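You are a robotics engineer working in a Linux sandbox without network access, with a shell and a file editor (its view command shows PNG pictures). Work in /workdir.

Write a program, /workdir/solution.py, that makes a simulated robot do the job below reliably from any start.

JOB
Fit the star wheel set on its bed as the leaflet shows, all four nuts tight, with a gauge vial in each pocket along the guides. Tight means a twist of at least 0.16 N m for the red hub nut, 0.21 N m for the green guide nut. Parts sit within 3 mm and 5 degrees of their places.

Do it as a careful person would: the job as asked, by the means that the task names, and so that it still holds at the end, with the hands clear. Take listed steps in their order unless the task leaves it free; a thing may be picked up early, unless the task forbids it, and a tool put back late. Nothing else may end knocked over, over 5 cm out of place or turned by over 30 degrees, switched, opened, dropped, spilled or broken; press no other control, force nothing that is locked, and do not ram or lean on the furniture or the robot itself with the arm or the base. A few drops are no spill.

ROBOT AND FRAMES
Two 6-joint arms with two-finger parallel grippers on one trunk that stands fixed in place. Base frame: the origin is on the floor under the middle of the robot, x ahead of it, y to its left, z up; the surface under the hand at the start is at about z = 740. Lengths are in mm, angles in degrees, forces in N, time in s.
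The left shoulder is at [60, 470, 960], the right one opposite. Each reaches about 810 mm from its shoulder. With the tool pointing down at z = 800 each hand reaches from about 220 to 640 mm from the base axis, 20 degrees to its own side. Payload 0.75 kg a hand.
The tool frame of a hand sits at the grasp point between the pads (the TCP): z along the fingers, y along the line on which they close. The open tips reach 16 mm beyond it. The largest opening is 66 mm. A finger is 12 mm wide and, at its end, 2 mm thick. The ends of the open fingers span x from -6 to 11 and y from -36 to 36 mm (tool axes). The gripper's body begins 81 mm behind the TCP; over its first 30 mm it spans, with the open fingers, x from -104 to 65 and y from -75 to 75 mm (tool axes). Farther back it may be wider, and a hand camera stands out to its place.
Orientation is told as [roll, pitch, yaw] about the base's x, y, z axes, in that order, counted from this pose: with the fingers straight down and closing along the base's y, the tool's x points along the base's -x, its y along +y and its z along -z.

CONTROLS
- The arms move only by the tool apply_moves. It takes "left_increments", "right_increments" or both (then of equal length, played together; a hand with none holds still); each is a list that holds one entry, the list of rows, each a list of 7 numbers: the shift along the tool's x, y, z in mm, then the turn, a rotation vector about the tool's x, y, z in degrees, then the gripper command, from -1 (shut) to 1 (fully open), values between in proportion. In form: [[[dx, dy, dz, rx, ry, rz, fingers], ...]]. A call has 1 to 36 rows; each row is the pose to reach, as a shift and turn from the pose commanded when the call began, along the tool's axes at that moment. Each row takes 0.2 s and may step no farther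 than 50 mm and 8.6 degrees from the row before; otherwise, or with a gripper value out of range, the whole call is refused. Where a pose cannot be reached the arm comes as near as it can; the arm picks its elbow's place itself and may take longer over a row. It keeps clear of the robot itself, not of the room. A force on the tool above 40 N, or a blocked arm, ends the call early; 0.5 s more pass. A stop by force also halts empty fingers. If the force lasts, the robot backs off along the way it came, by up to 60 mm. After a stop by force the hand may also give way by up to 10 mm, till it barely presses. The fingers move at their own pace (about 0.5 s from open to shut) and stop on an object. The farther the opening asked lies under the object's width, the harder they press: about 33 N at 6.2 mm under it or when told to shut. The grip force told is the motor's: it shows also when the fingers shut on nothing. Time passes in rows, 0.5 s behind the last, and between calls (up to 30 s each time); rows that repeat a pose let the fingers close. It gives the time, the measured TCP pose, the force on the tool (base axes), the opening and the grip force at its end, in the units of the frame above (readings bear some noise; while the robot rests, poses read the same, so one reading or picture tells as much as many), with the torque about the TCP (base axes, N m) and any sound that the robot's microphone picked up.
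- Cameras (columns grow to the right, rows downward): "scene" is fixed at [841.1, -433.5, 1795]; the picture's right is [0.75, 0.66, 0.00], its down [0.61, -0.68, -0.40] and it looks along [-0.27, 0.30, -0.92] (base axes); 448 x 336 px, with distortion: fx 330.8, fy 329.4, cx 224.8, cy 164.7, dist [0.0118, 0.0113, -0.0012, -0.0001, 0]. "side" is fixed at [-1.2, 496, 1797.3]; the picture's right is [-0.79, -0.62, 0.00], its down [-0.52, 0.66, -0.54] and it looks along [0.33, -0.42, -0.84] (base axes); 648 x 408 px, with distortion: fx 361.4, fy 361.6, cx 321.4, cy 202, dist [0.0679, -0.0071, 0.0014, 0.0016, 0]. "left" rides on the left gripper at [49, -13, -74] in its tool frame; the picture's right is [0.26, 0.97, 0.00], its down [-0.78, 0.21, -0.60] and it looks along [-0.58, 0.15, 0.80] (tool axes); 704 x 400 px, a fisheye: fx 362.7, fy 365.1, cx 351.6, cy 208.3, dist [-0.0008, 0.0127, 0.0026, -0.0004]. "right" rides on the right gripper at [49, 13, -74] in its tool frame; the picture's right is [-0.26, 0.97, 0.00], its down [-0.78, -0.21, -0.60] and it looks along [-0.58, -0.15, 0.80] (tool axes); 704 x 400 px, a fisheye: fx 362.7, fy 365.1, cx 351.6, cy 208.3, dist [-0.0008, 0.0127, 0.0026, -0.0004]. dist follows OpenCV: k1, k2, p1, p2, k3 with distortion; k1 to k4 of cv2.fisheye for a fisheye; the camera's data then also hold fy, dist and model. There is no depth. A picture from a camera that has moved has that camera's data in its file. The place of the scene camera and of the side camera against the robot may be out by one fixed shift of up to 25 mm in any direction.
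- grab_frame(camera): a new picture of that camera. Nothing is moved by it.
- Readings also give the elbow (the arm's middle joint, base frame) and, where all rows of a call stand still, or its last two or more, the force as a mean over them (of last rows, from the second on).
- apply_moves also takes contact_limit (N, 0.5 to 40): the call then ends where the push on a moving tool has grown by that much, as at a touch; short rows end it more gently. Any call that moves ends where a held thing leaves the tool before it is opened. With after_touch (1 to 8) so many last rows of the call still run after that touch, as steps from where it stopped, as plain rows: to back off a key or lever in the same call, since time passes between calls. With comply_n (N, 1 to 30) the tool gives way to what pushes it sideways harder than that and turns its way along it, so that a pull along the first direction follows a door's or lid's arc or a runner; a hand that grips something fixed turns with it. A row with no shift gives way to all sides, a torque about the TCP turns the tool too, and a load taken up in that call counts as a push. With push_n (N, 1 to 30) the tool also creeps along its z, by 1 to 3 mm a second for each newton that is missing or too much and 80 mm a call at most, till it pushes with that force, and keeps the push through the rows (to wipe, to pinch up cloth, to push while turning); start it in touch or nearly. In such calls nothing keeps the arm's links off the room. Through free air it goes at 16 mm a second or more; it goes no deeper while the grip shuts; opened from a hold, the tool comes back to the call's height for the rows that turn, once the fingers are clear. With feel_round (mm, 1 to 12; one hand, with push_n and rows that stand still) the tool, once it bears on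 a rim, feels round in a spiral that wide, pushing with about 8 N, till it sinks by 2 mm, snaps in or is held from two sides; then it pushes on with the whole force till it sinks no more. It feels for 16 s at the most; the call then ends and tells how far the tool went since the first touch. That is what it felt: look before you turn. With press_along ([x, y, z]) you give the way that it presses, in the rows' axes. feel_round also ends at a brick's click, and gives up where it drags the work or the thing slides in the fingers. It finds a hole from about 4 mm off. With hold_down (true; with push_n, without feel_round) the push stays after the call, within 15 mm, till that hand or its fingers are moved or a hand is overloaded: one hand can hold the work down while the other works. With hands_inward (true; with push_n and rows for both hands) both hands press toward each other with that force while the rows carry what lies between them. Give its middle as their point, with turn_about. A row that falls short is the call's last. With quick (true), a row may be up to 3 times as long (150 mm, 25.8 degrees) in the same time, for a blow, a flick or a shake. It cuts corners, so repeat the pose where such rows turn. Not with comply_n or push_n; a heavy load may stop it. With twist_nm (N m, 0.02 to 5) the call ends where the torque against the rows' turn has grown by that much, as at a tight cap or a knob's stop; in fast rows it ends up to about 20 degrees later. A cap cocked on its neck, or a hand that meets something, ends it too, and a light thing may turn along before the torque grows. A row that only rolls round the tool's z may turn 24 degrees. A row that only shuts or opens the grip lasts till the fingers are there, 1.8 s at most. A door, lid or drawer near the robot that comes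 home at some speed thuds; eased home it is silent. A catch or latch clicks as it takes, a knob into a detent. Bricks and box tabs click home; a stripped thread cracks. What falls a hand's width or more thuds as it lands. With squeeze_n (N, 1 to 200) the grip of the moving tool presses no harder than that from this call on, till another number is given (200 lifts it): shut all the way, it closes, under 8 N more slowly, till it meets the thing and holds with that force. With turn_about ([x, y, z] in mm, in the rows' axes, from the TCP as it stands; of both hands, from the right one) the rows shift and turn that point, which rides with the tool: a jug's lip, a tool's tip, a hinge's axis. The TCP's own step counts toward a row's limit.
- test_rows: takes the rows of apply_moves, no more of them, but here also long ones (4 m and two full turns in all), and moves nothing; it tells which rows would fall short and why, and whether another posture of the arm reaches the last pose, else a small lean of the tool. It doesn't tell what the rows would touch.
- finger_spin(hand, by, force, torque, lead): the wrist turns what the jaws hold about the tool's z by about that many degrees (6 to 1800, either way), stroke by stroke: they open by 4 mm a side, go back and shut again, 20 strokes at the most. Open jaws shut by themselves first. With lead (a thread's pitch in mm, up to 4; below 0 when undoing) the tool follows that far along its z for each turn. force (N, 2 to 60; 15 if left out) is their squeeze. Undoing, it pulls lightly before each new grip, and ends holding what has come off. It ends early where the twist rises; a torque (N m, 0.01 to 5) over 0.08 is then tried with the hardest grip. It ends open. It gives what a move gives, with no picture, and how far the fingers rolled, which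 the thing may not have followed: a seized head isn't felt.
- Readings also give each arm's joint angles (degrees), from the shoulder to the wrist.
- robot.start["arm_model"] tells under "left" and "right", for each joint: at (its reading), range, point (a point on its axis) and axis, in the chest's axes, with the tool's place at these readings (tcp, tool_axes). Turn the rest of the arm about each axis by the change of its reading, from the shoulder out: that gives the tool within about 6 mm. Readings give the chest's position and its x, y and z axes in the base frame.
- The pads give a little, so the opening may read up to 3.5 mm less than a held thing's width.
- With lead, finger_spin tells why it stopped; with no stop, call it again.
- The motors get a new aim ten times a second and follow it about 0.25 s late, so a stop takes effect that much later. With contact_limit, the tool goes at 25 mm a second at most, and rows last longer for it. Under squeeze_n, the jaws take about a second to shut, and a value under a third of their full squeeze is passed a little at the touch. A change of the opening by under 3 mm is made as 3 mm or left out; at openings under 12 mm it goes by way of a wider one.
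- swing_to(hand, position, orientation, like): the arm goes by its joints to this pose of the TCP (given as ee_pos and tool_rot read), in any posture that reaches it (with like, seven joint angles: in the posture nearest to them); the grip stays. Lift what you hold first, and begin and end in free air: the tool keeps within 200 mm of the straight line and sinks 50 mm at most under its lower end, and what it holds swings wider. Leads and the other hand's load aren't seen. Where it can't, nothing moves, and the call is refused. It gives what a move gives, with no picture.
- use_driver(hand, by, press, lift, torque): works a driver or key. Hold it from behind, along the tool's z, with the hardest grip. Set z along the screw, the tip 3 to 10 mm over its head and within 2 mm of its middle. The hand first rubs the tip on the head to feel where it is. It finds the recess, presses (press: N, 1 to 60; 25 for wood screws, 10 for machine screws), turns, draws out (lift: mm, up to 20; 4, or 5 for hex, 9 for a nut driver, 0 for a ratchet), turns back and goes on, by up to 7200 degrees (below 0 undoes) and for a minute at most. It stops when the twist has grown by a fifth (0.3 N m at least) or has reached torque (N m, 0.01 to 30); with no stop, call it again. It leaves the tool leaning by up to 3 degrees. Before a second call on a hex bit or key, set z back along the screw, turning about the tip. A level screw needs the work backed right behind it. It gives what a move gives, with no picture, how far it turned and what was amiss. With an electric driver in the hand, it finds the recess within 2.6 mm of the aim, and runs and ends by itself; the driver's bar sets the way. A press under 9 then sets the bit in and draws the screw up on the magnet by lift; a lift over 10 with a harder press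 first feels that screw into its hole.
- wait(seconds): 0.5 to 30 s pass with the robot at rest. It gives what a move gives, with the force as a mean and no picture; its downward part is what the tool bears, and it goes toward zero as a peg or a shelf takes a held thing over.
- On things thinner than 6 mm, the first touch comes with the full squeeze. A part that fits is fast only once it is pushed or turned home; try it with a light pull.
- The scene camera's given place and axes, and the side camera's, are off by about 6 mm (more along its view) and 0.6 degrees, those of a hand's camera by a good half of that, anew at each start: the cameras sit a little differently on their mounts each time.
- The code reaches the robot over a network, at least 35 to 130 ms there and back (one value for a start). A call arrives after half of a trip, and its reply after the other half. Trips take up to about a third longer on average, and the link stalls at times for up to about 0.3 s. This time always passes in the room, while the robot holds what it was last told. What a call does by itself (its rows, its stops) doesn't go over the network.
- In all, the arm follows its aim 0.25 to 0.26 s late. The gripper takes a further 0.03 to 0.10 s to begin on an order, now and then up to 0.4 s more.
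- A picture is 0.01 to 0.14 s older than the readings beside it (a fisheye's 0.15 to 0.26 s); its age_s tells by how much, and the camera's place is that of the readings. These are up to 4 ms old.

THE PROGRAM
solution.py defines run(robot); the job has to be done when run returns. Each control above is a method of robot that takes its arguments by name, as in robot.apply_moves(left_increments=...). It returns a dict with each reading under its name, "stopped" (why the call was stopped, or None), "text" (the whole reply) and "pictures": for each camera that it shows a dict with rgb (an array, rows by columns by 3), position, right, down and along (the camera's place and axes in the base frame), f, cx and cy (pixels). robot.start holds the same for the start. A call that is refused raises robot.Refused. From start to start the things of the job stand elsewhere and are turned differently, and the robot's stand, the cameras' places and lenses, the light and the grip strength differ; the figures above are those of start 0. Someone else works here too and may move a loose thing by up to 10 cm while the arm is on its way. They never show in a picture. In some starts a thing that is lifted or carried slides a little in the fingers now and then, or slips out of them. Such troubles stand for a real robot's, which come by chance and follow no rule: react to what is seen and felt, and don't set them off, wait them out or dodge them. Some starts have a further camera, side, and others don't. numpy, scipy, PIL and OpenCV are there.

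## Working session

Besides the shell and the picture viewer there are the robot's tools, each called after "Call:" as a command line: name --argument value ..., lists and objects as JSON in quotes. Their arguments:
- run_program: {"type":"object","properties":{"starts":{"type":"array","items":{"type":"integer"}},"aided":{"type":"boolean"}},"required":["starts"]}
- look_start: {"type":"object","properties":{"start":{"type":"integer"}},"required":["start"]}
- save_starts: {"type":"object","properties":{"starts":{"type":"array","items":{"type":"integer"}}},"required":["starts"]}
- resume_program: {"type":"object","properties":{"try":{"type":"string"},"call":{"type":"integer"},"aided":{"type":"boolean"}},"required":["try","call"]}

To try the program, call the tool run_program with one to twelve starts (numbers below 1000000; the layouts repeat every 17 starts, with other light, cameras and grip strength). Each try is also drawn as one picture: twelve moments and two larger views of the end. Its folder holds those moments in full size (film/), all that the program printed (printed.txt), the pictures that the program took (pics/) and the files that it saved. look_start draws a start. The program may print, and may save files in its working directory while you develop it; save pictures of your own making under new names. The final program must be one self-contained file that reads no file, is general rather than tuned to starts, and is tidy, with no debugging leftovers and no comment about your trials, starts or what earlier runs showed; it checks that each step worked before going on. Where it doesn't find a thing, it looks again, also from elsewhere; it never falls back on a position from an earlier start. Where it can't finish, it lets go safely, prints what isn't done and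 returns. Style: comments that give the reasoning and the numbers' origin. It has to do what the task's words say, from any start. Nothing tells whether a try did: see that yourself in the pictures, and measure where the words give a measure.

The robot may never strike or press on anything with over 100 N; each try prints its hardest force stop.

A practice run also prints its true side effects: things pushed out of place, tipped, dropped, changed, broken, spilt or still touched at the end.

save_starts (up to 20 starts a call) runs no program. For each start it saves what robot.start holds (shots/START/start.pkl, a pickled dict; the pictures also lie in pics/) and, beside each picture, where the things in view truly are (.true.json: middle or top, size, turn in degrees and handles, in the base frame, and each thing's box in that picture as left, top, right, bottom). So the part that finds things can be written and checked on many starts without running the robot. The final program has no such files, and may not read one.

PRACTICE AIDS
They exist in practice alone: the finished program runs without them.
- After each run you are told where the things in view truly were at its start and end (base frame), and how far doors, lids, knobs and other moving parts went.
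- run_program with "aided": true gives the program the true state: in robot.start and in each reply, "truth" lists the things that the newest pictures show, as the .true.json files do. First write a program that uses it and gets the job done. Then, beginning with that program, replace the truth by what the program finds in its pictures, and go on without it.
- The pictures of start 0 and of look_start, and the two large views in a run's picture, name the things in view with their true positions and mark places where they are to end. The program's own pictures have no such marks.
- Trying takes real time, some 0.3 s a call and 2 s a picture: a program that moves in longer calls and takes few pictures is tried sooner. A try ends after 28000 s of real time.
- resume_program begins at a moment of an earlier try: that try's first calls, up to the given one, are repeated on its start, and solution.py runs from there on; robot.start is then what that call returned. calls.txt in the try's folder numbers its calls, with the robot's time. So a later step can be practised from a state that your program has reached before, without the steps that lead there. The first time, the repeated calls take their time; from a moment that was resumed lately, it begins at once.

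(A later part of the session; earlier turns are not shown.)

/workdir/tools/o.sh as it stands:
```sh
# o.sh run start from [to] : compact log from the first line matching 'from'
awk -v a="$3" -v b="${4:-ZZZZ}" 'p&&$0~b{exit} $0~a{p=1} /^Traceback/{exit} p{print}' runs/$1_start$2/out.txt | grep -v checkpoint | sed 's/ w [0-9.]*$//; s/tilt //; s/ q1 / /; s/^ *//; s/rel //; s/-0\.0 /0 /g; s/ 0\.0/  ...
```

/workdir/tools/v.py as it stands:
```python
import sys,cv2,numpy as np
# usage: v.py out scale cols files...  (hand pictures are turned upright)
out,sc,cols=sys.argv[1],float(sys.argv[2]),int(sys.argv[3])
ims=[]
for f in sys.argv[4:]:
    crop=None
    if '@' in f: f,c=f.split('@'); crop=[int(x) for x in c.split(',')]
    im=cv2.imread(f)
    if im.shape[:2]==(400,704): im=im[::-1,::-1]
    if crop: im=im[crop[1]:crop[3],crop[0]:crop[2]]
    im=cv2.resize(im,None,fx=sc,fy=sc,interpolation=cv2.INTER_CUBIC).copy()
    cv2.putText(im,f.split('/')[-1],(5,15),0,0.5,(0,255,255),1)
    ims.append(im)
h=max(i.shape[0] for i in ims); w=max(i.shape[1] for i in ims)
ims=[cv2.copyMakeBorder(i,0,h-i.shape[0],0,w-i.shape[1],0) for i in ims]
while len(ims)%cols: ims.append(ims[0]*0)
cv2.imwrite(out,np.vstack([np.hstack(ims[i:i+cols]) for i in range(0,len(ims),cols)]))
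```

```bash
cd /workdir; cat src/20_shapes.py src/30_vision.py src/40_parts.py
```

```text
# ---------------------------------------------------------------------------------------------
# Solids: their edges as a camera sees them, and what they hide.
# ---------------------------------------------------------------------------------------------

def arc(radius, start=0.0, end=360.0, middle=(0, 0), count=48):
    angles = np.radians(np.linspace(start, end, count, endpoint=abs(end - start) < 360))
    return np.c_[np.cos(angles), np.sin(angles)] * radius + middle


def box(x0, x1, y0, y1):
    return np.array([(x0, y0), (x1, y0), (x1, y1), (x0, y1)], float)


def level(outline, z):
    return np.c_[outline, np.full(len(outline), z)]


def wall(rings, spacing):
    """Samples of the edges of a wall through rising rings: point, step, both faces' normals."""
    rings = np.array(rings)
    ahead = np.roll(rings, -1, 1)
    faces = unit(np.cross(ahead[:-1] + ahead[1:] - rings[:-1] - rings[1:], rings[1:] + ahead[1:] - rings[:-1] - ahead[:-1]))
    cap = np.tile(Z, (1, rings.shape[1], 1))
    capped = np.concatenate([-cap, faces, cap])
    around = np.concatenate([rings, ahead - rings, capped[:-1], capped[1:]], 2).reshape(-1, 12)
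    upward = np.concatenate([rings[:-1], rings[1:] - rings[:-1], np.roll(faces, 1, 1), faces], 2).reshape(-1, 12)
    edges = np.vstack([around, upward])
    counts = np.ceil(np.linalg.norm(edges[:, 3:6], axis=1) / spacing).astype(int)
    samples = np.repeat(edges, counts, 0)
    samples[:, 3:6] /= np.repeat(counts, counts)[:, None]
    samples[:, :3] += samples[:, 3:6] * (np.concatenate([np.arange(n) for n in counts]) + 0.5)[:, None]
    return samples


class Solid:
    """An anticlockwise outline, scaled along z by a profile of (scale, z), with upright holes."""

    CELL = 0.25  # of the raster that tells how far a point lies from the outline
    RIM = 40  # that raster's border, in cells

    def __init__(self, outline, profile, holes=(), at=(0, 0), spacing=1.0):
        self.at = np.array([*at, 0.0])
        self.scales, self.heights = np.array(profile, float).T
        self.size = self.scales.max()
        walls = [wall([level(outline * scale, z) for scale, z in profile], spacing)]
        walls += [wall([level(hole[::-1], z) for z in self.heights[[0, -1]]], spacing) for hole in holes]
        self.edges = np.vstack(walls)
        self.edges[:, :3] += self.at
        self.low = np.r_[outline.min(0) * self.size, self.heights[0]]
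        self.high = np.r_[outline.max(0) * self.size, self.heights[-1]]
        self.corner = self.low[:2] - self.RIM * self.CELL
        cells = ((self.high[:2] - self.low[:2]) / self.CELL).astype(int) + 2 * self.RIM
        mask = np.zeros(cells[::-1], np.uint8)
        for k, line in enumerate([outline * self.size, *holes]):
            cv2.fillPoly(mask, [np.round((line - self.corner) / self.CELL * 16).astype(np.int32)], int(k == 0), shift=4)
        self.field = self.CELL * (cv2.distanceTransform(1 - mask, cv2.DIST_L2, 5) - cv2.distanceTransform(mask, cv2.DIST_L2, 5))

    def distance(self, points):
        """About how far points lie outside the solid (below 0: inside)."""
        points = points - self.at
        scale = np.interp(points[..., 2], self.heights, self.scales) / self.size
        cell = (points[..., :2] / scale[..., None] - self.corner) / self.CELL
        kept = np.clip(cell, 0, np.array(self.field.shape[::-1]) - 1)
        index = (kept + 0.5).astype(int)
        aside = scale * (self.field[index[..., 1], index[..., 0]] + self.CELL * np.linalg.norm(cell - kept, axis=-1))
        above = np.maximum(self.heights[0] - points[..., 2], points[..., 2] - self.heights[-1])
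        return np.where((aside > 0) & (above > 0), np.hypot(aside, above), np.maximum(aside, above))

    def hides(self, eye, points):
        """Whether the solid lies between the eye and each point."""
        way = eye - points
        safe = np.where(np.abs(way) < 1e-9, 1e-9, way)
        ends = np.stack([(self.low + self.at - points) / safe, (self.high + self.at - points) / safe])
        enter, leave = np.maximum(ends.min(0).max(1), 0), np.minimum(ends.max(0).min(1), 1)
        hidden = enter < leave
        if hidden.any():
            steps = np.linspace(enter[hidden], leave[hidden], 20, axis=1)[..., None]
            hidden[hidden] = (self.distance(points[hidden, None] + way[hidden, None] * steps) < -0.5).any(1)
        return hidden


def lathe(profile, bore=None, at=(0, 0)):
    """A turned solid from (radius, z) pairs."""
    return Solid(arc(1.0), profile, [arc(bore, count=32)] if bore else [], at)


class Shape:
    """A rigid thing made of solids, its origin in the middle of its underside."""

    SHARP = math.cos(math.radians(50))  # flatter creases show too faintly to be relied on

    def __init__(self, *solids):
        self.solids = solids
        self.edges = np.vstack([solid.edges for solid in solids])
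        self.sharp = (self.edges[:, 6:9] * self.edges[:, 9:12]).sum(1) < self.SHARP

    def contours(self, eye):
        """Points and steps of the outlines and creases that face the eye."""
        sight = eye - self.edges[:, :3]
        first, second = (self.edges[:, 6:9] * sight).sum(1) > 0, (self.edges[:, 9:12] * sight).sum(1) > 0
        return self.edges[(first != second) | (self.sharp & first), :6]

    def hides(self, eye, points):
        return np.any([solid.hides(eye, points) for solid in self.solids], 0)

    def distance(self, points):
        return np.min([solid.distance(points) for solid in self.solids], 0)


# ---------------------------------------------------------------------------------------------
# Pictures, and fitting known shapes to their edges.
# ---------------------------------------------------------------------------------------------

class View:
    """One picture with its lens.  Points are given in the camera's own frame."""

    BINS = 8  # of the edges' directions

    def __init__(self, picture):
        self.picture, self.rgb = picture, picture["rgb"]
        self.focal = np.array([picture["f"], picture.get("fy", picture["f"])])
        self.centre = np.array([picture["cx"], picture["cy"]])
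        self.dist = np.array(picture.get("dist", np.zeros(5)), float)
        self.fisheye = picture.get("model") == "fisheye"
        self.told = pose(picture["position"], Rotation.from_matrix(np.array([picture[k] for k in ("right", "down", "along")]).T).as_matrix())
        self.size = np.array(self.rgb.shape[1::-1])
        self.blind = np.zeros(self.rgb.shape[:2], bool)  # where the hand's own fingers are
        self.smooth = cv2.GaussianBlur(self.rgb.astype(np.float32), (0, 0), 0.8)

    def pixels(self, points):
        k = self.dist
        if self.fisheye:
            off = np.hypot(points[..., 0], points[..., 1]) + 1e-9
            angle = np.arctan2(off, points[..., 2])
            bent = angle * np.polyval([k[3], k[2], k[1], k[0], 1], np.minimum(angle, 1.4) ** 2)
            return self.centre + self.focal * points[..., :2] * (bent / off)[..., None]
        x, y = (points[..., i] / np.maximum(points[..., 2], 1e-6) for i in (0, 1))
        r2 = x * x + y * y
        gain = np.polyval([k[4], k[1], k[0], 1], np.minimum(r2, 3))
        return self.centre + self.focal * np.stack([x * gain + 2 * k[2] * x * y + k[3] * (r2 + 2 * x * x),
                                                    y * gain + 2 * k[3] * x * y + k[2] * (r2 + 2 * y * y)], -1)

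    def rays(self, pixels):
        pixels = np.array(pixels, float).reshape(-1, 1, 2)
        lens = np.array([[self.focal[0], 0, self.centre[0]], [0, self.focal[1], self.centre[1]], [0, 0, 1]])
        flat = (cv2.fisheye if self.fisheye else cv2).undistortPoints(pixels, lens, self.dist)[:, 0]
        return unit(np.c_[flat, np.ones(len(flat))])

    def open_at(self, pixels, margin=3):
        """Whether pixels lie in the picture and clear of the fingers."""
        inside = ((pixels >= margin) & (pixels < self.size - 1 - margin)).all(-1)
        return inside & ~self.at(self.blind, pixels)

    def at(self, image, pixels):
        index = np.clip(np.round(pixels), 0, self.size - 1).astype(int)
        return image[index[..., 1], index[..., 0]]

    @cached_property
    def whole(self):
        """The same picture with nothing left out."""
        return View(self.picture)

    @cached_property
    def slopes(self):
        return [cv2.Sobel(self.smooth, cv2.CV_32F, dx, 1 - dx, scale=1 / 8) for dx in (1, 0)]

    @cached_property
    def grain(self):
        """The slope that noise alone gives: most of a picture is plain table and wall."""
        return max(0.35, float(np.median(np.sqrt((self.slopes[0] ** 2 + self.slopes[1] ** 2).mean(2))[~self.blind])))

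    @cached_property
    def edge_maps(self):
        """For each direction, how near an edge of that direction is, less the clutter around."""
        gx, gy = self.slopes
        xx, yy, xy = (cv2.GaussianBlur(m.mean(2), (0, 0), 0.7) for m in (gx * gx, gy * gy, gx * gy))
        angle, strength = 0.5 * np.arctan2(2 * xy, xx - yy), np.sqrt(np.hypot(xx - yy, 2 * xy))
        v, u = np.indices(angle.shape, np.float32)
        ridge = (strength > 2 * self.grain) & ~self.blind
        for side in (-1, 1):
            ridge &= strength >= cv2.remap(strength, u + side * np.cos(angle), v + side * np.sin(angle), cv2.INTER_LINEAR)
        maps = []
        for k in range(self.BINS):
            chosen = ridge & (np.abs(wrap(angle - k * np.pi / self.BINS, np.pi)) < np.pi / self.BINS)
            near = np.exp(-cv2.distanceTransform((~chosen).astype(np.uint8), cv2.DIST_L2, 3) ** 2 / (2 * 2.5 ** 2))
            maps.append(near - cv2.blur(near, (25, 25)))
        return np.array(maps)

    def edges_across(self, pixels, normals, reach):
        """Offsets and weights of the edges met along each normal within reach pixels."""
        offsets = np.arange(-reach - 1, reach + 1.1, 0.5)
        spots = (pixels[:, None] + normals[:, None] * offsets[:, None]).astype(np.float32)
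        tangents = (normals[:, ::-1] * (-1, 1)).astype(np.float32)[:, None]
        gx, gy = (sum(cv2.remap(slope, spots + side * tangents, None, cv2.INTER_CUBIC, borderMode=cv2.BORDER_REPLICATE)
                      for side in (-1.5, 0, 1.5)) / 3 for slope in self.slopes)
        nx, ny = normals[:, 0, None, None], normals[:, 1, None, None]
        across, along = np.sqrt(((gx * nx + gy * ny) ** 2).mean(2)), np.sqrt(((gy * nx - gx * ny) ** 2).mean(2))
        before, here, after = across[:, :-2], across[:, 1:-1], across[:, 2:]
        peak = (here > before) & (here >= after) & (along[:, 1:-1] < 0.6 * here) & self.open_at(spots[:, 1:-1], 2)
        place = offsets[1:-1] + 0.25 * (before - after) / np.minimum(before - 2 * here + after, -1e-6) * peak
        # Faint edges count nearly as much as strong ones once they stand out of the grain, but
        # the halo of a strong edge right beside them does not.
        weight = peak * here ** 2 / (here ** 2 + (2.5 * self.grain) ** 2) * np.sqrt(here / (maximum_filter1d(here, 13, axis=1) + 1e-6))
        best = np.argsort(-weight, 1)[:, :6]
        return np.take_along_axis(place, best, 1), np.take_along_axis(weight, best, 1)


Fit = namedtuple("Fit", "pose state information score support")


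def sighted(view, shape, frame, blockers=(), most=700):
    """The visible contour of a shape with this pose in the camera: points and steps, in its axes."""
    found = shape.contours(inverse(frame)[:3, 3])
    points = moved(frame, found[:, :3])
    found = found[view.open_at(view.pixels(points)) & (points[:, 2] > 10)]
    if len(found):
        # One sample in two pixels of contour is all the picture holds.
        ends = [view.pixels(moved(frame, found[:, :3] + k * found[:, 3:])) for k in (0, 1)]
        run = np.cumsum(np.linalg.norm(ends[1] - ends[0], axis=1))
        found = found[np.unique((run / max(2.0, run[-1] / (1.5 * most))).astype(int), return_index=True)[1]]
    for blocker, place in [(shape, frame), *blockers]:
        found = found[~blocker.hides(inverse(place)[:3, 3], moved(inverse(place) @ frame, found[:, :3]))]
    return found[:, :3], found[:, 3:]


def fit(view, shape, guess, root, blockers=()):
    """Fits a shape to the picture's edges; None where too little of it is in view.

    guess is its pose in the camera, and may be off by nudge(root @ state) for a state of six
    standard normal numbers.  The result holds the pose, that state with its information matrix,
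    a score, and for each sample of the contour how well it lies on an edge (0 to 1).
    """
    def placed(state):
        return guess @ nudge(root @ state)

    def linear(state, points, steps):
        pixels = view.pixels(moved(placed(state), points))
        normals = unit(view.pixels(moved(placed(state), points + 0.1 * steps)) - pixels)[:, ::-1] * (-1, 1)
        flow = np.stack([view.pixels(moved(placed(state + 0.01 * e), points)) - pixels for e in np.eye(6)], -1) / 0.01
        return pixels, normals, flow

    def refine(state, contour, widths):
        pixels, normals, flow = linear(state, *contour)
        slope = (flow * normals[..., None]).sum(1)
        offsets, weights = view.edges_across(pixels, normals, math.ceil(2.2 * widths[0]))
        step = np.zeros(6)
        for width in widths:
            for _ in range(4):
                # Each sample is drawn to the edges near it; 0.15 stands for "no edge here".
                pull = weights * np.exp(-0.5 * ((offsets - (slope @ step)[:, None]) / width) ** 2)
                trust = pull.sum(1) / (pull.sum(1) + 0.15)
                target = (pull * offsets).sum(1) / (pull.sum(1) + 1e-9)
                # Neighbouring samples err alike, so each counts for a fifth.
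                weighted = slope.T * (0.2 * trust / width ** 2)
                information = weighted @ slope + np.eye(6)
                step = np.linalg.solve(information, weighted @ target - state)
        support = (weights * np.exp(-0.5 * (offsets - (slope @ step)[:, None]) ** 2)).max(1)
        state = state + step
        return Fit(placed(state), state, information, 0.2 * support.sum() - 0.15 * state @ state, support)

    def best_of(starts, contour):
        return max((refine(refine(state, contour, (4.0, 3.0)).state, contour, (2.5, 1.8, 1.2)) for state in starts), key=lambda f: f.score)

    def voted(state, contour):
        """The states near this one that shift the whole contour onto the most edges."""
        pixels, normals, flow = linear(state, *contour)
        search = int(min(90, 3 * np.linalg.norm(flow.mean(0), 2)))
        if search <= 5:
            return [state]
        grid = np.arange(-search, search + 1, 2)
        shifts = np.stack(np.meshgrid(grid, grid), -1)
        bins = np.round(np.arctan2(normals[:, 1], normals[:, 0]) / np.pi * view.BINS).astype(int) % view.BINS
        spots = np.clip(np.round(pixels).astype(int) + shifts[:, :, None], 0, view.size - 1)
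        votes = view.edge_maps[bins, spots[..., 1], spots[..., 0]].sum(-1)
        peaks = np.argwhere(votes == cv2.dilate(votes, np.ones((3, 3))))
        peaks = peaks[np.argsort(-votes[tuple(peaks.T)])[:3 + search // 30]]
        flow = flow.reshape(-1, 6)
        solve = np.linalg.solve(flow.T @ flow / len(pixels) + 4 * np.eye(6), flow.T / len(pixels))
        return [state] + [state + solve @ np.tile(shifts[tuple(peak)], len(pixels)) for peak in peaks]

    contour = sighted(view, shape, guess, blockers, 300)
    if len(contour[0]) < 15:
        return None
    # Edges draw a contour in from about 4 pixels.  Where the doubt turns or swells it by more,
    # the search begins on both sides as well.
    _, normals, flow = linear(np.zeros(6), *contour)
    _, sizes, ways = np.linalg.svd(((flow - flow.mean(0)) * normals[..., None]).sum(1) / len(flow) ** 0.5, full_matrices=False)
    seeds = [np.zeros(6)] + [side * way for size, way in zip(sizes[:2], ways) if size > 2.5 for side in (-1.3, 1.3)]
    found = best_of([start for seed in seeds for start in voted(seed, contour)], contour)
    # A stretch that has found no edge may lie beside it, if the rest of the contour lets it move:
    # a guide's arcs fit as well when its holes are missed.
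    _, normals, flow = linear(found.state, *contour)
    adrift = (flow * normals[..., None]).sum(1)[found.support < 0.3]
    way = eigh(adrift.T @ adrift, found.information)[1][:, -1]
    pixels = np.abs(adrift @ way).max(initial=0)
    found = best_of([found.state] + [found.state + way * by / pixels for by in (-18, -9, 9, 18) if abs(by) < 10 * pixels], contour)
    for widths in ((2.0, 1.4, 1.0), (1.0, 0.8)):
        contour = sighted(view, shape, found.pose, blockers)
        if len(contour[0]) < 15:
            return None
        found = refine(found.state, contour, widths)
    return found


# ---------------------------------------------------------------------------------------------
# The set and the hand.  All sizes are measured on them in pictures of the hand cameras.
# ---------------------------------------------------------------------------------------------

TABLE = 740.0
PLATE = 12.0  # the bed's thickness
# The bed's frame lies on the plate under the shaft, x toward the middle post.
POSTS = [88 * heading(angle) for angle in (0, 90, -90)]
POST_TOP, SHAFT_TOP = 60.0, 72.0
BED = Shape(Solid(box(-80.2, 114.6, -120, 120), [(1, 0.6 - PLATE), (1, -0.6)]),
            Solid(box(-1, 1, -1, 1), [(7, 0), (7, 47.6), (4.3, 55)]),
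            lathe([(3.5, 55), (3.5, SHAFT_TOP)]),
            *(lathe(profile, at=post[:2]) for post in POSTS
              for profile in ([(10, 0), (10, 12)], [(4, 12), (4, 42.3)], [(3.5, 42.3), (3.5, POST_TOP)])))


def wheel_shape():
    """A disc of radius 64 with eight pockets of radius 16 on radius 58, a boss and a square hole."""
    lip = math.degrees(math.acos((64 ** 2 + 58 ** 2 - 16 ** 2) / (2 * 64 * 58)))
    mouth = math.degrees(math.acos((16 ** 2 + 58 ** 2 - 64 ** 2) / (2 * 16 * 58)))
    outline = []
    for angle in np.arange(22.5, 360, 45):
        outline += [arc(64, angle - 45 + lip, angle - lip, count=4)[:-1],
                    arc(16, angle + 180 + mouth, angle + 180 - mouth, 58 * heading(angle)[:2], 15)[:-1]]
    square = [box(-7.4, 7.4, -7.4, 7.4)]
    return Shape(Solid(np.vstack(outline), [(1, 0), (1, 10)], square), Solid(arc(22), [(1, 10), (1, 22)], square))


def nut_shape(radius, bevel):
    """A knob with six lobes, the first along x, on a round foot; its top is bevelled from a height."""
    outline = arc(1, count=72) * (1 + 0.07 * np.cos(np.arange(72) * np.pi / 6))[:, None]
    return Shape(lathe([(10.6, 0), (10.6, 8.1)]), lathe([(6.9, 26), (6.9, 26.2)]),
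                 Solid(outline, [(radius - 1.4, 8.1), (radius, 9.8), (radius, bevel), (radius - 1.8, 26)]))


WHEEL = wheel_shape()
GUIDE = Shape(Solid(np.vstack([arc(100, -99, 99, count=60), arc(74, 99, -99, count=60)]), [(1, 0), (1, 10)],
                    [arc(4.5, middle=post[:2], count=24) for post in POSTS]))
COLLAR = Shape(lathe([(21, 0), (21, 12)], bore=10.7))
SPACER = Shape(lathe([(10, 0), (10, 12)], bore=4.5))
RED_NUT, GREEN_NUT = nut_shape(20.2, 24.2), nut_shape(13.7, 22.6)
VIAL = Shape(lathe([(14, 0), (15, 1.5), (15, 42), (13.6, 48.7), (8.4, 52.7), (8.4, 58.5)]), lathe([(9.8, 58.5), (9.8, 62)]))

# Cuts through a finger from its root to its tip: z, then x from and to, then y from and to,
# counted outward from half the opening.
FINGER = np.array([(-81, -29, 14, 9, 24), (-67, -29, 26.5, 7.8, 22.7), (-60, -27, 30, 7.1, 22.6), (-53, -25, 29.5, 6.5, 22.4),
                   (-46, -22.6, 25, 5.8, 22.4), (-38, -19.9, 19.8, 5.1, 22.4), (15.3, -1.7, 8.3, 0.25, 2)])


def finger_rings(opening, side):
    return np.array([level(box(x0, x1, *sorted(side * (opening / 2 + np.array([y0, y1])))), z) for z, x0, x1, y0, y1 in FINGER])


class Fingers:
    """The fingers as a shape: the outlines of their wedges, and what they hide."""

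    def __init__(self, opening):
        edges = np.vstack([wall(finger_rings(opening, side)[-2:], 0.5) for side in (-1, 1)])
        self.opening, self.edges, self.sharp = opening, edges[edges[:, 2] > -30], False

    contours = Shape.contours

    def hides(self, eye, points):
        x, y, z = np.linspace(points, eye, 80).T
        x0, x1, y0, y1 = (np.interp(z, FINGER[:, 0], column) for column in FINGER.T[1:])
        aside = np.abs(y) - self.opening / 2
        # A held part sinks into the pads by up to a millimetre.
        return ((z < FINGER[-1, 0]) & (x > x0 + 0.3) & (x < x1 - 0.3) & (aside > y0 + 1) & (aside < y1 - 0.3)).any(1)


def finger_mask(view, tool, opening):
    """The pixels that the fingers cover, the tool's pose being given in the camera."""
    mask = np.zeros(view.blind.shape, np.uint8)
    for side in (-1, 1):
        rings = finger_rings(opening, side)
        rings = np.concatenate([rings[:-2], np.linspace(rings[-2], rings[-1], 8)])
        for pair in zip(rings, rings[1:]):
            rim = np.linspace(pair, np.roll(pair, 1, 1), 5).reshape(-1, 3)
            cv2.fillConvexPoly(mask, cv2.convexHull(np.round(view.pixels(moved(tool, rim))).astype(np.int32)), 1)
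    return cv2.dilate(mask, cv2.getStructuringElement(cv2.MORPH_ELLIPSE, (7, 7))) > 0
```

```bash
cd /workdir; sh tools/o.sh 039 45 "^THREAD n1[12].*at -22.5" "^TROUBLE 1228" | cut -c1-250 | head -60
```

```text
THREAD n1169 t1970 the vial at -22.5 degrees entry 44.0 l (666,3) L53 a7 h13 t0 c2.7 q[68, 34, 15, 25]
n1170 [-1.7 -0.8 92.8] [-0.1 0] lag 0.65 62.0 f [-8.4 7.3 0.3]
look 1172 bed none | greenN 0.92 n72 x0 | vial* 0.63 n287 x0 [0.6 0 -0.1 0 -0.2 0]
> [-0.7 -1.7 93.0] [-0.3 0.1] top 93.0
n1173 [-2.4 0.8 51.9] [0.1 0.1] lag -0.45 63.9 f [0.5 -1.4 1.1]
look 1175 bed none | redN 0.92 n17 x0 | greenN 0.80 n278 x3 | vial 0.75 n135 x2 | guide 0.77 n158 x0 | vial* 0.67 n285 x2 [-0.7 0.1 0 0.2 0.4 0]
> [-2.7 1.4 51.3] [0.5 -0.2] top 51.3
n1176 [-2.1 0.6 35.7] [0.2 0] lag -0.89 65.2 f [3.0 -2.5 1.2]
look 1178 bed none | redN 0.78 n173 x2 | greenN 0.80 n195 x1 | vial 0.63 n144 x7 | wheel 0.43 n54 x0 | guide 0.79 n185 x2 | greenN 0.77 n165 x2 | vial* 0.65 n234 x2 [-0.9 0 0.2 0 -0.2 0]
> [-4.0 0.3 34.1] [0.1 0] top 34.1
n1179 [-0.3 -0.6 17.8] [0.1 0.2] lag -0.84 68.5 f [-11.9 8.1 2.4]
look 1181 bed none | redN 0.60 n137 x1 | greenN 0.57 n26 x2 | vial 0.59 n78 x1 | wheel 0.81 n105 x25 | guide 0.79 n156 x3 | greenN 0.71 n219 x1 | guide 0.61 n26 x0 | vial* 0.70 n73 x2 [-1.1 0 0.3 0 1.2 0]
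> [-1.7 -0.6 17.7] [1.4 0.2] top 17.7
n1182 [0.5 0.2 13.3] [-0.1 0] lag -3.42 68.2 f [4.9 -4.4 0.3]
look 1184 bed none | redN 0.65 n91 x2 | vial 0.55 n57 x1 | wheel 0.78 n126 x33 | guide 0.81 n165 x6 | greenN 0.68 n263 x1 | guide 0.54 n31 x0 | vial none | vial none | vial none | vial none | vial none | vial none | vial none | vial none
TROUBLE 1184 the vial at -22.5 degrees has shifted in the fingers
look 1189 vial* 0.67 n278 x1 [-1.7 -0.4 -0.8 -0.5 3.5 0]
look 1198 bed 0.78 n264 x1 [-0.3 -0.8 0.5 -0.1 0 -0.1] | vial 0.82 n164 x0 [-0.7 -0.4 0 0 0 0] | vial 0.79 n97 x0 [0.1 -0.1 0 0 0 0]
TAKE n1198 t2019 vial cost 3.8 p0.6 l (485,219) L54 a-11 h0 t0 c0.5 q[28, 126, 26, -31] -> l (666,3) L54 a1 h17 t0 c2.8 q[67, 36, 2, 22]
look 1203 vial 0.82 n172 x1 [-1.1 0.8 -0.4 0 0 0]
look 1206 vial 0.74 n243 x2 [0.9 -0.5 -0.4 0 -0.2 0]
look 1213 vial* 0.68 n287 x2 [1.4 0.8 -0.3 0.7 -1.0 0]
hold err [-1.0 0 -0.7] [-0.6 0.6 0] w 18.7 truth ([485.0, 221.0, 876.0], [845.0, 907.0], 169.0, 1)
THREAD n1213 t2040 the vial at -22.5 degrees entry 44.0 l (666,3) L53 a7 h13 t0 c2.8 q[68, 34, 16, 25]
n1214 [-0.5 -0.2 92.5] [-0.1 -0.3] lag -0.18 62.8 f [-8.2 7.0 -0.9]
look 1216 bed none | greenN 0.92 n70 x1 | vial* 0.66 n287 x1 [1.2 0.1 -0.2 0 -0.4 0]
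> [1.1 -0.9 92.0] [-0.6 -0.2] top 92.0
n1217 [-3.0 0.6 51.3] [0.1 -0.2] lag -0.28 63.9 f [0.9 -0.3 0.8]
look 1219 bed none | redN 0.86 n34 x0 | greenN 0.79 n275 x2 | vial 0.74 n160 x0 | guide 0.78 n168 x1 | vial* 0.65 n285 x2 [-0.8 0.1 0 0.2 0.3 0]
> [-3.4 0.9 50.7] [0.4 -0.4] top 50.7
n1220 [-3.9 1.0 35.5] [0.4 0.3] lag -0.09 64.8 f [-4.2 2.7 1.4]
look 1222 bed none | redN 0.77 n173 x0 | greenN 0.80 n206 x0 | vial 0.61 n155 x2 | wheel 0.45 n53 x0 | guide 0.77 n192 x2 | greenN 0.80 n156 x1 | vial* 0.62 n240 x2 [0.8 -0.1 0.1 0 -1.6 0]
> [-3.3 0.7 35.1] [-1.1 0.4] top 35.1
n1223 [-1.5 0.9 14.2] [0.1 -0.1] lag -0.17 69.3 f [-7.1 6.3 1.5]
look 1225 bed none | redN 0.67 n117 x1 | vial 0.56 n93 x4 | wheel 0.24 n115 x11 | guide 0.78 n182 x3 | greenN 0.72 n261 x2 | guide 0.54 n41 x0 | vial none | vial none | vial none | vial none | vial none | vial* 0.70 n28 x2 [-7.5 0.2 1.2 0.2 7.0 0] | 
> [-20.0 0.7 18.2] [18.0 0] top 18.2
n1226 [2.9 -0.5 26.8] [0.4 0.6] lag 0.49 64.5 f [-5.3 4.6 12.9]
look 1228 bed none | redN 0.58 n101 x7 [-0.7 1.5 -0.1 0.4 -0.1 0] | vial 0.47 n69 x1 | wheel 0.52 n145 x25 | guide 0.76 n122 x7 | greenN 0.73 n174 x5 | vial none | vial none | vial none | vial none | vial none | vial none | vial none | vial none
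```

```bash
cd /workdir; cat src/94_tightening.py; sh tools/o.sh 039 50 "^THREAD n7.*left green" "^TROUBLE 751" | cut -c1-230 | tail -22
```

```text
class Tightening:
    """Runs a nut down by drawing a finger back along its side, then grips it and swivels the hand.

    No wrist gets over the bed to spin a nut; at the middle post the fingertips just reach its axis.
    A stance is how far beyond that axis the fingertips go, and the hand's lean there.
    """

    GAP = 5.0  # between the nut and each finger as they pass it
    HEIGHT = 19.5  # of the fingertips on the nut, whose lobes stand from 10 to 23 mm
    RUN = 7.5  # a nut goes down by six turns of 1.25 mm
    WAIST = 2700.0  # N mm for each degree that the waist is held back, by the force readings
    TIPS = np.array([FINGER[-1, 1], 0, FINGER[-1, 0]])  # between the leaning fingers' foremost corners

    def __init__(self, handling, nut, seat):
        self.handling, self.world, self.nut = handling, handling.world, nut
        self.radius, self.bottom = nut.kind.radius, seat.place[2, 3] - self.RUN
        self.back = -self.radius - 3.5
        self.arm = self.world.nearest_arm(nut.pose()[:3, 3])
        self.azimuth = self.arm.azimuth_to(nut.pose()[:3, 3])
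        self.stance = None

    def height(self):
        """How far the nut has yet to go down."""
        return self.nut.local[2, 3] - self.bottom

    def tool(self, out, up=0.0, aside=0.0, stance=None):
        """The pose with the fingertips so far beyond the nut's axis.

        Drawn back, the hand stands steeper, which lifts its camera over the next post.
        """
        far, lean = stance or self.stance
        spot = self.nut.pose()[:3, 3] + about(2, self.azimuth) @ (out, aside, self.HEIGHT + up)
        return tool_for(self.TIPS, spot, self.azimuth, np.interp(out, (self.back, far), (lean - 7, lean)))

    def offset(self):
        """Of the fingertips from where they belong on the nut's axis: ahead, to the left and up."""
        tool = self.arm.tool.pose()
        return about(2, -azimuth_of(tool)) @ (moved(tool, self.TIPS) - self.nut.pose()[:3, 3] - self.HEIGHT * Z)

    def take_stance(self, opening, price, asides):
        """Chooses the stance by price(reach, readings) and by the room, and goes behind the nut."""
        arm, down = self.arm, -max(self.height(), 0)
        clutter, cloud = self.world.clutter(self.nut), hand_cloud(arm, opening)
        stances = [(far, lean) for far in range(-11, 13) for lean in range(36, 68)]
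        costs = [price(stance[0], arm.reading_for(np.array([self.tool(out, down, 0, stance) for out in (stance[0], self.back)])))
                 for stance in stances]
        self.stance, least = None, np.inf
        for cost, stance in sorted(zip(costs, stances)):
            if cost < least:
                spots = [(stance[0], 0), (stance[0], 6)] + [(self.back, aside) for aside in asides]
                cost += clutter.crowding(cloud, [self.tool(out, down, aside, stance) for out, aside in spots])
                if cost < least:
                    self.stance, least = stance, cost
        if not self.stance:
            raise Trouble(f"no hand gets at the {self.nut.kind.name}")
        if length(self.offset()) > 80:
            self.handling.clear_for(arm)
            self.handling.travel(arm, self.lookout())
        arm.set_grip(opening)

    def lookout(self):
        """From lower down, the lobes don't show how the nut is turned."""
        return self.tool(self.back - 22, 42)

    def look(self, tool):
        """Looks at the nut from this pose, and gives its yaw."""
        for _ in range(3):
            self.arm.glide(tool, step=8)
            view = self.arm.look()
            for thing in self.world.stack():
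                if thing is not self.nut:
                    self.world.observe(self.arm, view, thing)
            if self.world.observe_turned(self.arm, view, self.nut, 0.45):
                return yaw_of(self.nut.local)
            self.nut.doubt((0.2, 0.2, 1, 0.2, 0.2, 0))
            tool = shifted(tool, 6 * Z)
        self.nut.seat = None
        raise Trouble(f"the {self.nut.kind.name} is not seen on its stud")

    def rub(self, force):
        """Three strokes; each turns the nut by one of its six faces.

        The waist is soft: aimed beyond the nut, it presses the right finger on with a steady force.
        """
        arm, lever = self.arm, length((self.nut.pose() - self.arm.shoulder)[:2, 3])
        bias = np.eye(6)[0] * (force * lever / self.WAIST + math.degrees(self.GAP / lever))
        out = arm.path(self.tool(self.stance[0]), step=7)
        pull = arm.path(self.tool(self.back), step=5, start=out[-1])
        arm.follow([*out, *spaced([out[-1], out[-1] + bias, out[-1] + bias], 1.5),
                    *(pull + bias), *spaced([pull[-1] + bias, pull[-1] + bias, pull[-1]], 1.5)] * 3)

    def run_down(self):
        def price(far, reads):
            # The shoulder may stick 1.5 degrees short of its end.
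            return 0.3 * strain(reads + 1.5 * np.eye(6)[1]).sum() - 0.8 * far if reads[:, 4].min() > 8 else np.inf

        self.take_stance(2 * (self.radius + self.GAP), price, (0, 18, 35))
        self.look(self.lookout())
        self.look(self.tool(self.back))
        heights, force = [np.inf, self.height()], 8.0
        while len(heights) < 45:
            self.rub(force)
            self.nut.doubt((0, 0, 0.7, 0, 0, 0))
            self.look(self.tool(self.back))
            heights.append(self.height())
            # Six strokes should have been good for 1.25 mm.
            if heights[-3] - heights[-1] < 0.45:
                if heights[-1] < 1.3:
                    return
                force = min(force + 1.5, 12.5)
        raise Trouble(f"the {self.nut.kind.name} does not run down")

    def swivel(self, start, by):
        """Readings that swivel the hand about the nut's axis, as far as there is room.

        The shoulder stays, since it moves in jerks; the forearm rolls, up to 66 degrees.
        """
        arm, path = self.arm, [start]
        clutter, (points, margins) = self.world.clutter(self.nut), hand_cloud(arm, arm.opening)
        tool = arm.tool_at(start)
        centre = np.r_[self.nut.pose()[:2, 3], moved(tool, self.TIPS)[2]]
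        pivot = moved(inverse(tool), centre) * (1, 0, 1)
        for angle in np.linspace(0, by, 1 + round(2 * abs(by)))[1:]:
            goal = tool_for(pivot, moved(tool, pivot), azimuth_of(tool) + angle, 180 - tilt_of(arm.tool_at(path[-1])))
            read = arm.solve(goal, path[-1], pivot, sideways=0.1, upward=0.2, lean=30, swivel=0.5, shoulder=0.002)
            before, after = ((clutter.distance(moved(arm.tool_at(each), points)) / margins).min() for each in (path[-1], read))
            if abs(read[3]) > 66 or after < min(before, 1.2):
                break
            path.append(np.r_[read[0], start[1], read[2:]])
        return spaced([start, *path[3:-1:3], path[-1]], (3, 2, 3, 9, 7, 9))

    def embrace(self):
        """Puts the open fingers on both sides of the nut, turned as far back as is of use."""
        arm = self.arm
        # The pads lie flat on the nut when they point 30 degrees off a lobe.  They hold best
        # when they are up to 15 degrees past that, where the nut cannot lag without parting them.
        # But the hand has to turn by some degrees before the pads' give is taken up.
        straight = arm.reading_for(self.tool(self.stance[0]))
        end = azimuth_of(arm.tool_at(self.swivel(straight, -26)[-1])) - self.azimuth
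        turn_back = np.clip(wrap(yaw_of(self.nut.pose()) - 40 - self.azimuth, 60) + 4, end + 16, 20)
        goal = arm.tool_at(self.swivel(straight, turn_back)[-1])
        arm.glide(self.tool(self.back), step=8)
        arm.glide(goal, step=5)
        for _ in range(4):
            if abs(self.offset()[2]) < 1.5:
                break
            arm.follow([arm.solve(goal, arm.read, self.TIPS, sideways=1, upward=0.1, lean=0.3, swivel=0.5, shoulder=0.002)], fine=True)

    def twist(self):
        """Gives the angle by which the hand has turned with a sound grip; it is open again after."""
        arm, opening, turned = self.arm, self.arm.grip, 0.0
        self.embrace()
        ahead, _, up = self.offset()
        # Fingertips more than 3 mm short of the axis are squeezed off the nut.
        if ahead > -3 and abs(up) < 3:
            # With friction of 0.5 this gives 0.4 N m at the least; a deep grip needs no more.
            arm.set_grip(0, squeeze_n=200 if ahead < 4 else 320 / self.radius)
            start = azimuth_of(arm.tool.pose())
            if arm.opening > self.nut.kind.width - 1.2:
                arm.follow(self.swivel(arm.read, -26))
            if arm.opening > self.nut.kind.width - 1.2:
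                turned = start - azimuth_of(arm.tool.pose())
            arm.set_grip(opening)
        arm.glide(self.tool(self.back), step=6)
        return turned

    def tighten(self):
        """Twists until the nut no longer follows the hand.

        Over its last 25 degrees a nut takes up to 0.3 N m, and then it stands fast.
        """
        def price(far, reads):
            # The wrist's bend gives the swivel its range.
            return (0.1 * strain(reads).sum() - 0.3 * min(reads[0, 4], 28) - 0.15 * min(far, 8) - 1.2 * min(far, 1)
                    if reads[:, 4].min() > 8 and far <= 9 else np.inf)

        self.take_stance(2 * self.radius + 5, price, (0,))
        yaw, twists = self.look(self.lookout()), []
        for _ in range(14):
            turned = self.twist()
            self.nut.local = self.nut.local @ upright(0, 0, 0, -turned / 2)
            before, yaw = yaw, self.look(self.lookout())
            twists.append((turned > 3, turned, wrap(before - yaw - turned / 2, 60) + turned / 2))
            # Over the last few twists taken together; a sighting may be off by 2 degrees.
            if any(count >= 2 and by_hand > 17 and by_nut < 3.5 for count, by_hand, by_nut in np.cumsum(twists[::-1], 0)):
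                return True
        return False

    def run(self):
        self.run_down()
        if not self.tighten():
            raise Trouble(f"the {self.nut.kind.name} does not get tight")
        self.handling.rise(self.arm)
THREAD n725 t1038 the left green nut entry 8.5 l (614,117) L18 a-2 h0 t0 c0.2 q[62, 32, 1, 67]
n726 [-1.0 1.3 41.1] [0.1 0] lag 0.17 61.3 f [-8.9 5.6 -1.5]
look 728 bed 0.68 n350 x1 [0.5 -0.6 -0.1 0.1 0.1 0.2] | wheel 0.77 n620 x18 | wheel 0.69 n181 x1 | guide 0.58 n272 x8 | greenN 0.84 n79 x1 | guide 0.66 n100 x1 | greenN* 0.77 n363 x0 [0 0 0 0 0.1 0.1]
> [-1.5 1.9 41.2] [0.3 0.1] top 41.2
n729 [-3.5 1.8 16.6] [0.4 0.1] lag -3.01 60.6 f [11.1 -7.0 -1.8]
look 731 bed 0.80 n232 x4 [0.3 0 0.9 0 0.1 0] | wheel 0.78 n610 x22 | wheel 0.70 n210 x1 | spacer 0.75 n22 x0 | guide 0.63 n312 x5 | greenN 0.81 n97 x1 | guide 0.60 n152 x3 | greenN* 0.78 n365 x0 [0 0 0 0 0 0]
> [-3.7 1.6 16.4] [0.3 0.1] top 16.4
n732 [-1.5 -0.4 2.7] [-0.1 -0.3] lag -0.51 61.2 f [6.6 -3.1 2.0]
look 734 bed 0.90 n158 x1 [-0.1 0.1 0.2 -0.1 0 -0.1] | wheel 0.84 n607 x16 | wheel 0.66 n246 x4 | spacer 0.74 n28 x1 | guide 0.68 n303 x9 | greenN 0.81 n123 x1 | guide 0.62 n168 x5 | greenN* 0.76 n362 x2 [0.2 0 -0.2 -0.3 -0.1 0.3]
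> [-1.2 -0.2 1.8] [-0.2 0.1] top 1.8
LET GO
look 740 bed 0.81 n295 x3 [0.3 -0.7 -0.8 -0.1 0 0] | wheel 0.81 n674 x7 | wheel 0.62 n251 x0 | spacer 0.86 n20 x0 | guide 0.76 n379 x1 | greenN 0.85 n144 x1 | guide 0.63 n240 x1 | greenN 0.83 n232 x3 [-0.5 -0.3 1.8 0.1 0 0.3] | gr
INSPECT [-0.6 0.4 2.1 0 -0.1]
look 743 bed 0.79 n290 x3 [0.3 -0.1 0 -0.1 0 0.1] | wheel 0.77 n671 x2 | wheel 0.57 n246 x0 | spacer 0.88 n20 x0 | guide 0.76 n379 x1 | greenN 0.86 n144 x0 | guide 0.59 n243 x1 | greenN 0.80 n231 x33 [-0.1 0.1 9.0 0 0.1 -1.4] | gr
INSPECT [-0.8 0.5 2.7 0 -0.2]
TROUBLE 743 the left green nut sticks 3 mm above its seat
look 748 bed 0.80 n296 x1 [0.2 -0.1 0 0 0 0.1] | wheel 0.72 n669 x1 | wheel 0.56 n245 x0 | spacer 0.88 n21 x0 | guide 0.76 n378 x1 | greenN 0.81 n144 x0 | guide 0.62 n244 x1 | greenN 0.87 n233 x1 [-0.2 -0.2 0.2 0 0 -0.3] | greenN 
INSPECT [-1.0 0.6 2.9 0.1 -0.1]
look 751 bed 0.80 n299 x2 [0.1 -0.4 0.1 -0.1 0 0] | wheel 0.83 n680 x2 | wheel 0.60 n255 x0 | spacer 0.89 n19 x0 | guide 0.76 n378 x1 | greenN 0.85 n144 x0 | guide 0.61 n235 x1 | greenN 0.78 n234 x35 [-0.1 0 9.2 0 0.1 1.1] | green
INSPECT [-0.8 0.5 2.9 0 -0.1]
```

```bash
cd /workdir; python tools/v.py /tmp/a.png 1.0 2 runs/039_start50/s0740.jpg runs/039_start50/s0751.jpg; grep -E "SEATED|INSPECT" runs/039_start50/out.txt | cut -c1-140 | head -28
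```

```text
  INSPECT [0.0 0.1 -0.5 -0.1 -0.0]
  SEATED t180 the collar ([614.0, 30.0, 758.0], [752.0, 764.0], -58.0, 0)
  INSPECT [-0.6 -0.5 0.4 0.1 -0.0]
  SEATED t235 the lower guide ([656.0, 30.0, 769.0], [764.0, 774.0], -90.0, 0)
  INSPECT [0.6 0.4 -0.6 0.1 0.0]
  SEATED t295 the lower wheel ([614.0, 30.0, 775.0], [764.0, 786.0], -90.0, 0)
  INSPECT [-0.1 -0.4 -0.0 0.0 -0.1]
  SEATED t406 the middle spacer ([702.0, 30.0, 780.0], [774.0, 786.0], -34.0, 0)
  INSPECT [-0.3 0.2 -0.1 -0.0 -0.1]
  SEATED t530 the left spacer ([614.0, 118.0, 780.0], [774.0, 786.0], 47.0, 0)
  INSPECT [-0.3 0.4 0.3 0.0 -0.1]
  SEATED t588 the right spacer ([614.0, -57.0, 780.0], [774.0, 786.0], 32.0, 0)
  INSPECT [-0.3 -0.6 1.0 0.2 -0.1]
  SEATED t669 the upper guide ([657.0, 30.0, 791.0], [786.0, 796.0], -90.0, 0)
  INSPECT [0.2 1.0 -0.3 0.1 -0.0]
  SEATED t721 the upper wheel ([614.0, 30.0, 797.0], [786.0, 808.0], -90.0, 0)
  INSPECT [-0.2 -0.1 0.8 0.0 -0.1]
  SEATED t771 the middle green nut ([702.0, 30.0, 816.0], [803.0, 829.0], -100.0, 0)
  INSPECT [-0.6 0.4 2.1 0.0 -0.1]
  INSPECT [-0.8 0.5 2.7 0.0 -0.2]
  INSPECT [-1.0 0.6 2.9 0.1 -0.1]
  INSPECT [-0.8 0.5 2.9 0.0 -0.1]
  INSPECT [-0.5 0.4 2.1 0.1 -0.1]
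  INSPECT [-0.8 0.5 2.6 0.1 -0.2]
  INSPECT [-1.0 0.6 2.9 0.2 -0.2]
  INSPECT [-0.8 0.5 2.8 0.1 -0.2]
  INSPECT [-0.7 0.4 2.3 0.0 -0.1]
  INSPECT [-0.8 0.4 2.7 0.1 -0.1]
```

View /tmp/a.png

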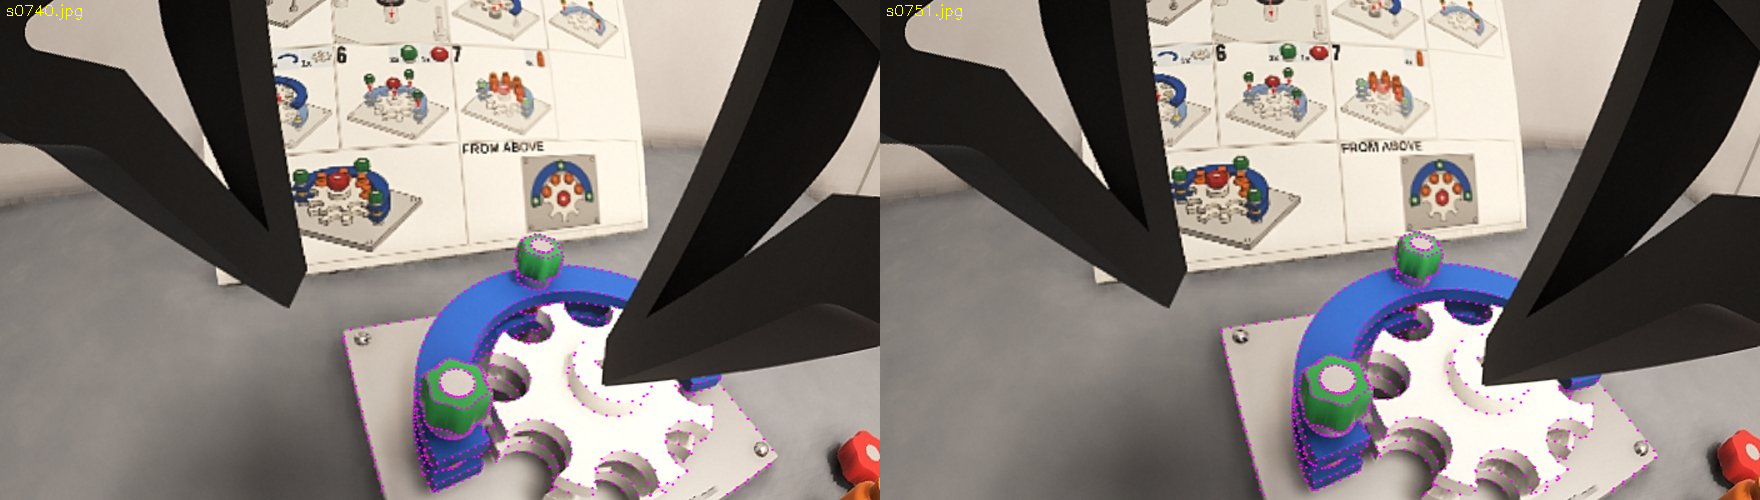

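```bash
cd /workdir; cat src/50_belief.py; sh tools/o.sh 039 44 "^THREAD n.*left green" "^TROUBLE 770" | cut -c1-200 | sed -n '10,60p'
```

```text
# ---------------------------------------------------------------------------------------------
# What is believed: a tree of frames (arms, cameras, bed, parts) under one Kalman filter.  The
# joints read some degrees off, so every sighting corrects the arm as well as the thing seen.
# ---------------------------------------------------------------------------------------------

class Belief:
    # No sighting is better than the shapes are known: mm, then degrees.
    FLOOR = np.array([0.1, 0.1, 0.1, 0.05, 0.05, 0.05])

    def __init__(self):
        self.frames = []
        self.cover = np.zeros((0, 0))  # the covariance of all frames' errors, six numbers each

    def enrol(self, frame):
        self.frames.append(frame)
        self.cover = np.pad(self.cover, (0, 6))
        return slice(len(self.cover) - 6, len(self.cover))

    def slopes(self, camera, thing):
        """How each error of the belief shows in the thing's pose as the camera sees it."""
        slopes, place = np.zeros((6, len(self.cover))), thing.pose()
        for frame, sign in ((thing, 1), (camera, -1)):
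            while frame:
                slopes[:, frame.slot] += sign * frame.effect(place)
                frame = frame.parent
        return slopes

    def root(self, slopes):
        return np.linalg.cholesky(slopes @ self.cover @ slopes.T + np.diag(self.FLOOR ** 2))

    def adopt(self, slopes, found):
        """Takes in a fit that was made with these slopes' root."""
        gain = np.linalg.solve(self.root(slopes), slopes @ self.cover).T
        self.cover = self.cover - gain @ (np.eye(6) - np.linalg.inv(found.information)) @ gain.T
        change = gain @ found.state
        for frame in self.frames:
            frame.correct(change[frame.slot])


class Frame:
    """A pose on a parent frame (None: the room), unsure by sigma along and about its own axes."""

    def __init__(self, belief, parent, local, sigma):
        self.belief, self.slot = belief, belief.enrol(self)
        self.parent, self.local = parent, local
        self.doubt(sigma, kept=0)

    def pose(self):
        return self.parent.pose() @ self.local if self.parent else self.local

    def put(self, parent, place, sigma):
        """Hangs the frame on another parent; place is its pose in the room."""
        self.parent, self.local = parent, inverse(parent.pose()) @ place if parent else place
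        self.doubt(sigma, kept=0)

    def doubt(self, sigma, kept=1.0, pivot=np.eye(4)):
        """Keeps this share of the frame's error so far, and adds one about a pose on the frame."""
        cover, root = self.belief.cover, leverage(pivot) * sigma
        cover[self.slot] *= kept
        cover[:, self.slot] *= kept
        cover[self.slot, self.slot] += root @ root.T

    def effect(self, place):
        """How this frame's error shifts and turns a pose that rides on it, in that pose's axes."""
        return leverage(inverse(place) @ self.pose())

    def correct(self, error):
        self.local = self.local @ nudge(error)


class Joints(Frame):
    """An arm's links.  Their error is the six amounts by which the joints read too little."""

    def __init__(self, belief, base, sigma):
        self.read, self.offsets = np.zeros(6), np.zeros(6)
        super().__init__(belief, base, None, sigma)

    def pose(self, read=None):
        return self.parent.pose() @ links((self.read if read is None else read) + self.offsets)[2]

    def effect(self, place):
        place = inverse(self.parent.pose()) @ place
        return np.kron(np.eye(2), place[:3, :3].T) @ rates(self.read + self.offsets, place[:3, 3])

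    def correct(self, error):
        self.offsets = self.offsets + error
> [-1.6 -0.3 3.3] [-0.4 -0.2] top 3.3
n720 [-1.2 -0.1 1.4] [-0.4 0] lag -0.08 61.9 f [-9.5 5.6 1.5]
look 722 bed 0.67 n273 x1 [-0.2 0.1 -0.1 -0.1 0 0] | wheel 0.80 n765 x10 | greenN 0.70 n47 x1 | spacer 0.56 n28 x1 | spacer 0.57 n17 x0 | wheel 0.72 n326 x5 | guide 0.54 n400 x30 | guide 0.50 n198 x3 
> [-1.1 -0.3 1.4] [0 0.2] top 1.4
LET GO
look 728 bed 0.74 n347 x6 [0.4 -1.0 -0.9 -0.2 0 0.1] | wheel 0.83 n684 x4 | greenN 0.79 n140 x3 | spacer 0.73 n17 x0 | wheel 0.58 n299 x2 | guide 0.69 n409 x14 | guide 0.41 n243 x3 | greenN 0.80 n226 
INSPECT [-0.6 0 1.9 0.1 -0.1]
SEATED t1044 the left green nut ([614.0, 117.0, 816.0], [803.0, 829.0], -152.0, 0)
TIGHT n731 green nut left stance (12, 36) [-32.5 48.7 64.7 1.0 30.5 -0.2] (803.0, -152.0)
L1 n734 t1050 (803.0, -152.0) h 8.0 ye 1 [-40.2 -0.6 43.4] 
L0 n737 t1054 (803.0, -152.0) h 8.2 ye 1 [-16.7 -0.3 0.5] 
look 742 bed 0.61 n379 x2 [0 -0.4 0 -0.1 0 0] | wheel 0.77 n606 x7 | greenN 0.76 n141 x1 | spacer 0.89 n43 x0 | wheel 0.80 n421 x1 | guide 0.69 n356 x18 | guide 0.55 n189 x21 | greenN 0.10 n300 x3 [0 
look 745 bed 0.62 n363 x4 [0 -0.4 -0.1 -0.1 0 0] | wheel 0.80 n670 x5 | greenN 0.78 n133 x0 | spacer 0.89 n42 x0 | wheel 0.80 n377 x2 | guide 0.71 n382 x16 | guide 0.53 n196 x20 | greenN 0.10 n296 x0 
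look 748 bed 0.59 n377 x4 [0 -0.4 0 -0.1 0 0] | wheel 0.80 n707 x4 | greenN 0.78 n130 x0 | spacer 0.90 n40 x0 | spacer 0.66 n15 x0 | wheel 0.77 n339 x2 | guide 0.72 n399 x14 | guide 0.57 n201 x23 | gr
TROUBLE 748 the green nut is not seen on its stud
look 755 bed 0.72 n355 x4 [0.4 -0.7 -0.8 -0.1 0 0.1] | wheel 0.83 n714 x5 | greenN 0.81 n137 x2 | spacer 0.70 n18 x0 | wheel 0.61 n257 x1 | guide 0.76 n418 x6 | guide 0.47 n245 x4 | greenN 08 n223 x0 
look 758 bed 0.65 n278 x1 [0.2 -0.1 -0.4 0 0.1 0.1] | wheel 0.82 n583 x4 | greenN 0.72 n63 x1 | spacer 0.74 n17 x0 | wheel 0.60 n153 x0 | guide 0.76 n483 x5 | guide 0.55 n266 x6 | greenN 0.14 n219 x2 
look 761 bed 0.63 n345 x1 [-0.4 -0.7 -0.2 -0.1 0.1 0] | wheel 0.80 n646 x1 | greenN 0.75 n138 x2 | spacer 0.82 n16 x0 | wheel 0.61 n240 x1 | guide 0.77 n451 x5 | guide 0.54 n242 x12 | greenN 0.19 n224
INSPECT [-0.7 -0.1 0.7 0 -0.1]
look 764 bed 0.74 n347 x5 [0.4 -0.6 -1.1 0 0 0.1] | wheel 0.84 n687 x3 | greenN 0.81 n138 x2 | spacer 0.78 n17 x0 | wheel 0.62 n301 x1 | guide 0.74 n410 x5 | guide 0.43 n239 x2 | greenN 09 n195 x4 [-0
look 767 bed 0.65 n278 x1 [0 0 -0.6 0 0.1 0] | wheel 0.81 n584 x4 | greenN 0.71 n65 x1 | spacer 0.74 n17 x0 | wheel 0.60 n153 x0 | guide 0.76 n488 x4 | guide 0.57 n266 x6 | greenN 0.12 n212 x3 [0.3 0.
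look 770 bed 0.63 n339 x1 [0 -0.6 -0.1 -0.1 0 0] | wheel 0.77 n652 x1 | greenN 0.76 n137 x2 | spacer 0.73 n17 x0 | wheel 0.59 n244 x1 | guide 0.79 n448 x5 | guide 0.55 n239 x10 | greenN 0.14 n191 x7 [
INSPECT [0 0 0 0 0]
```

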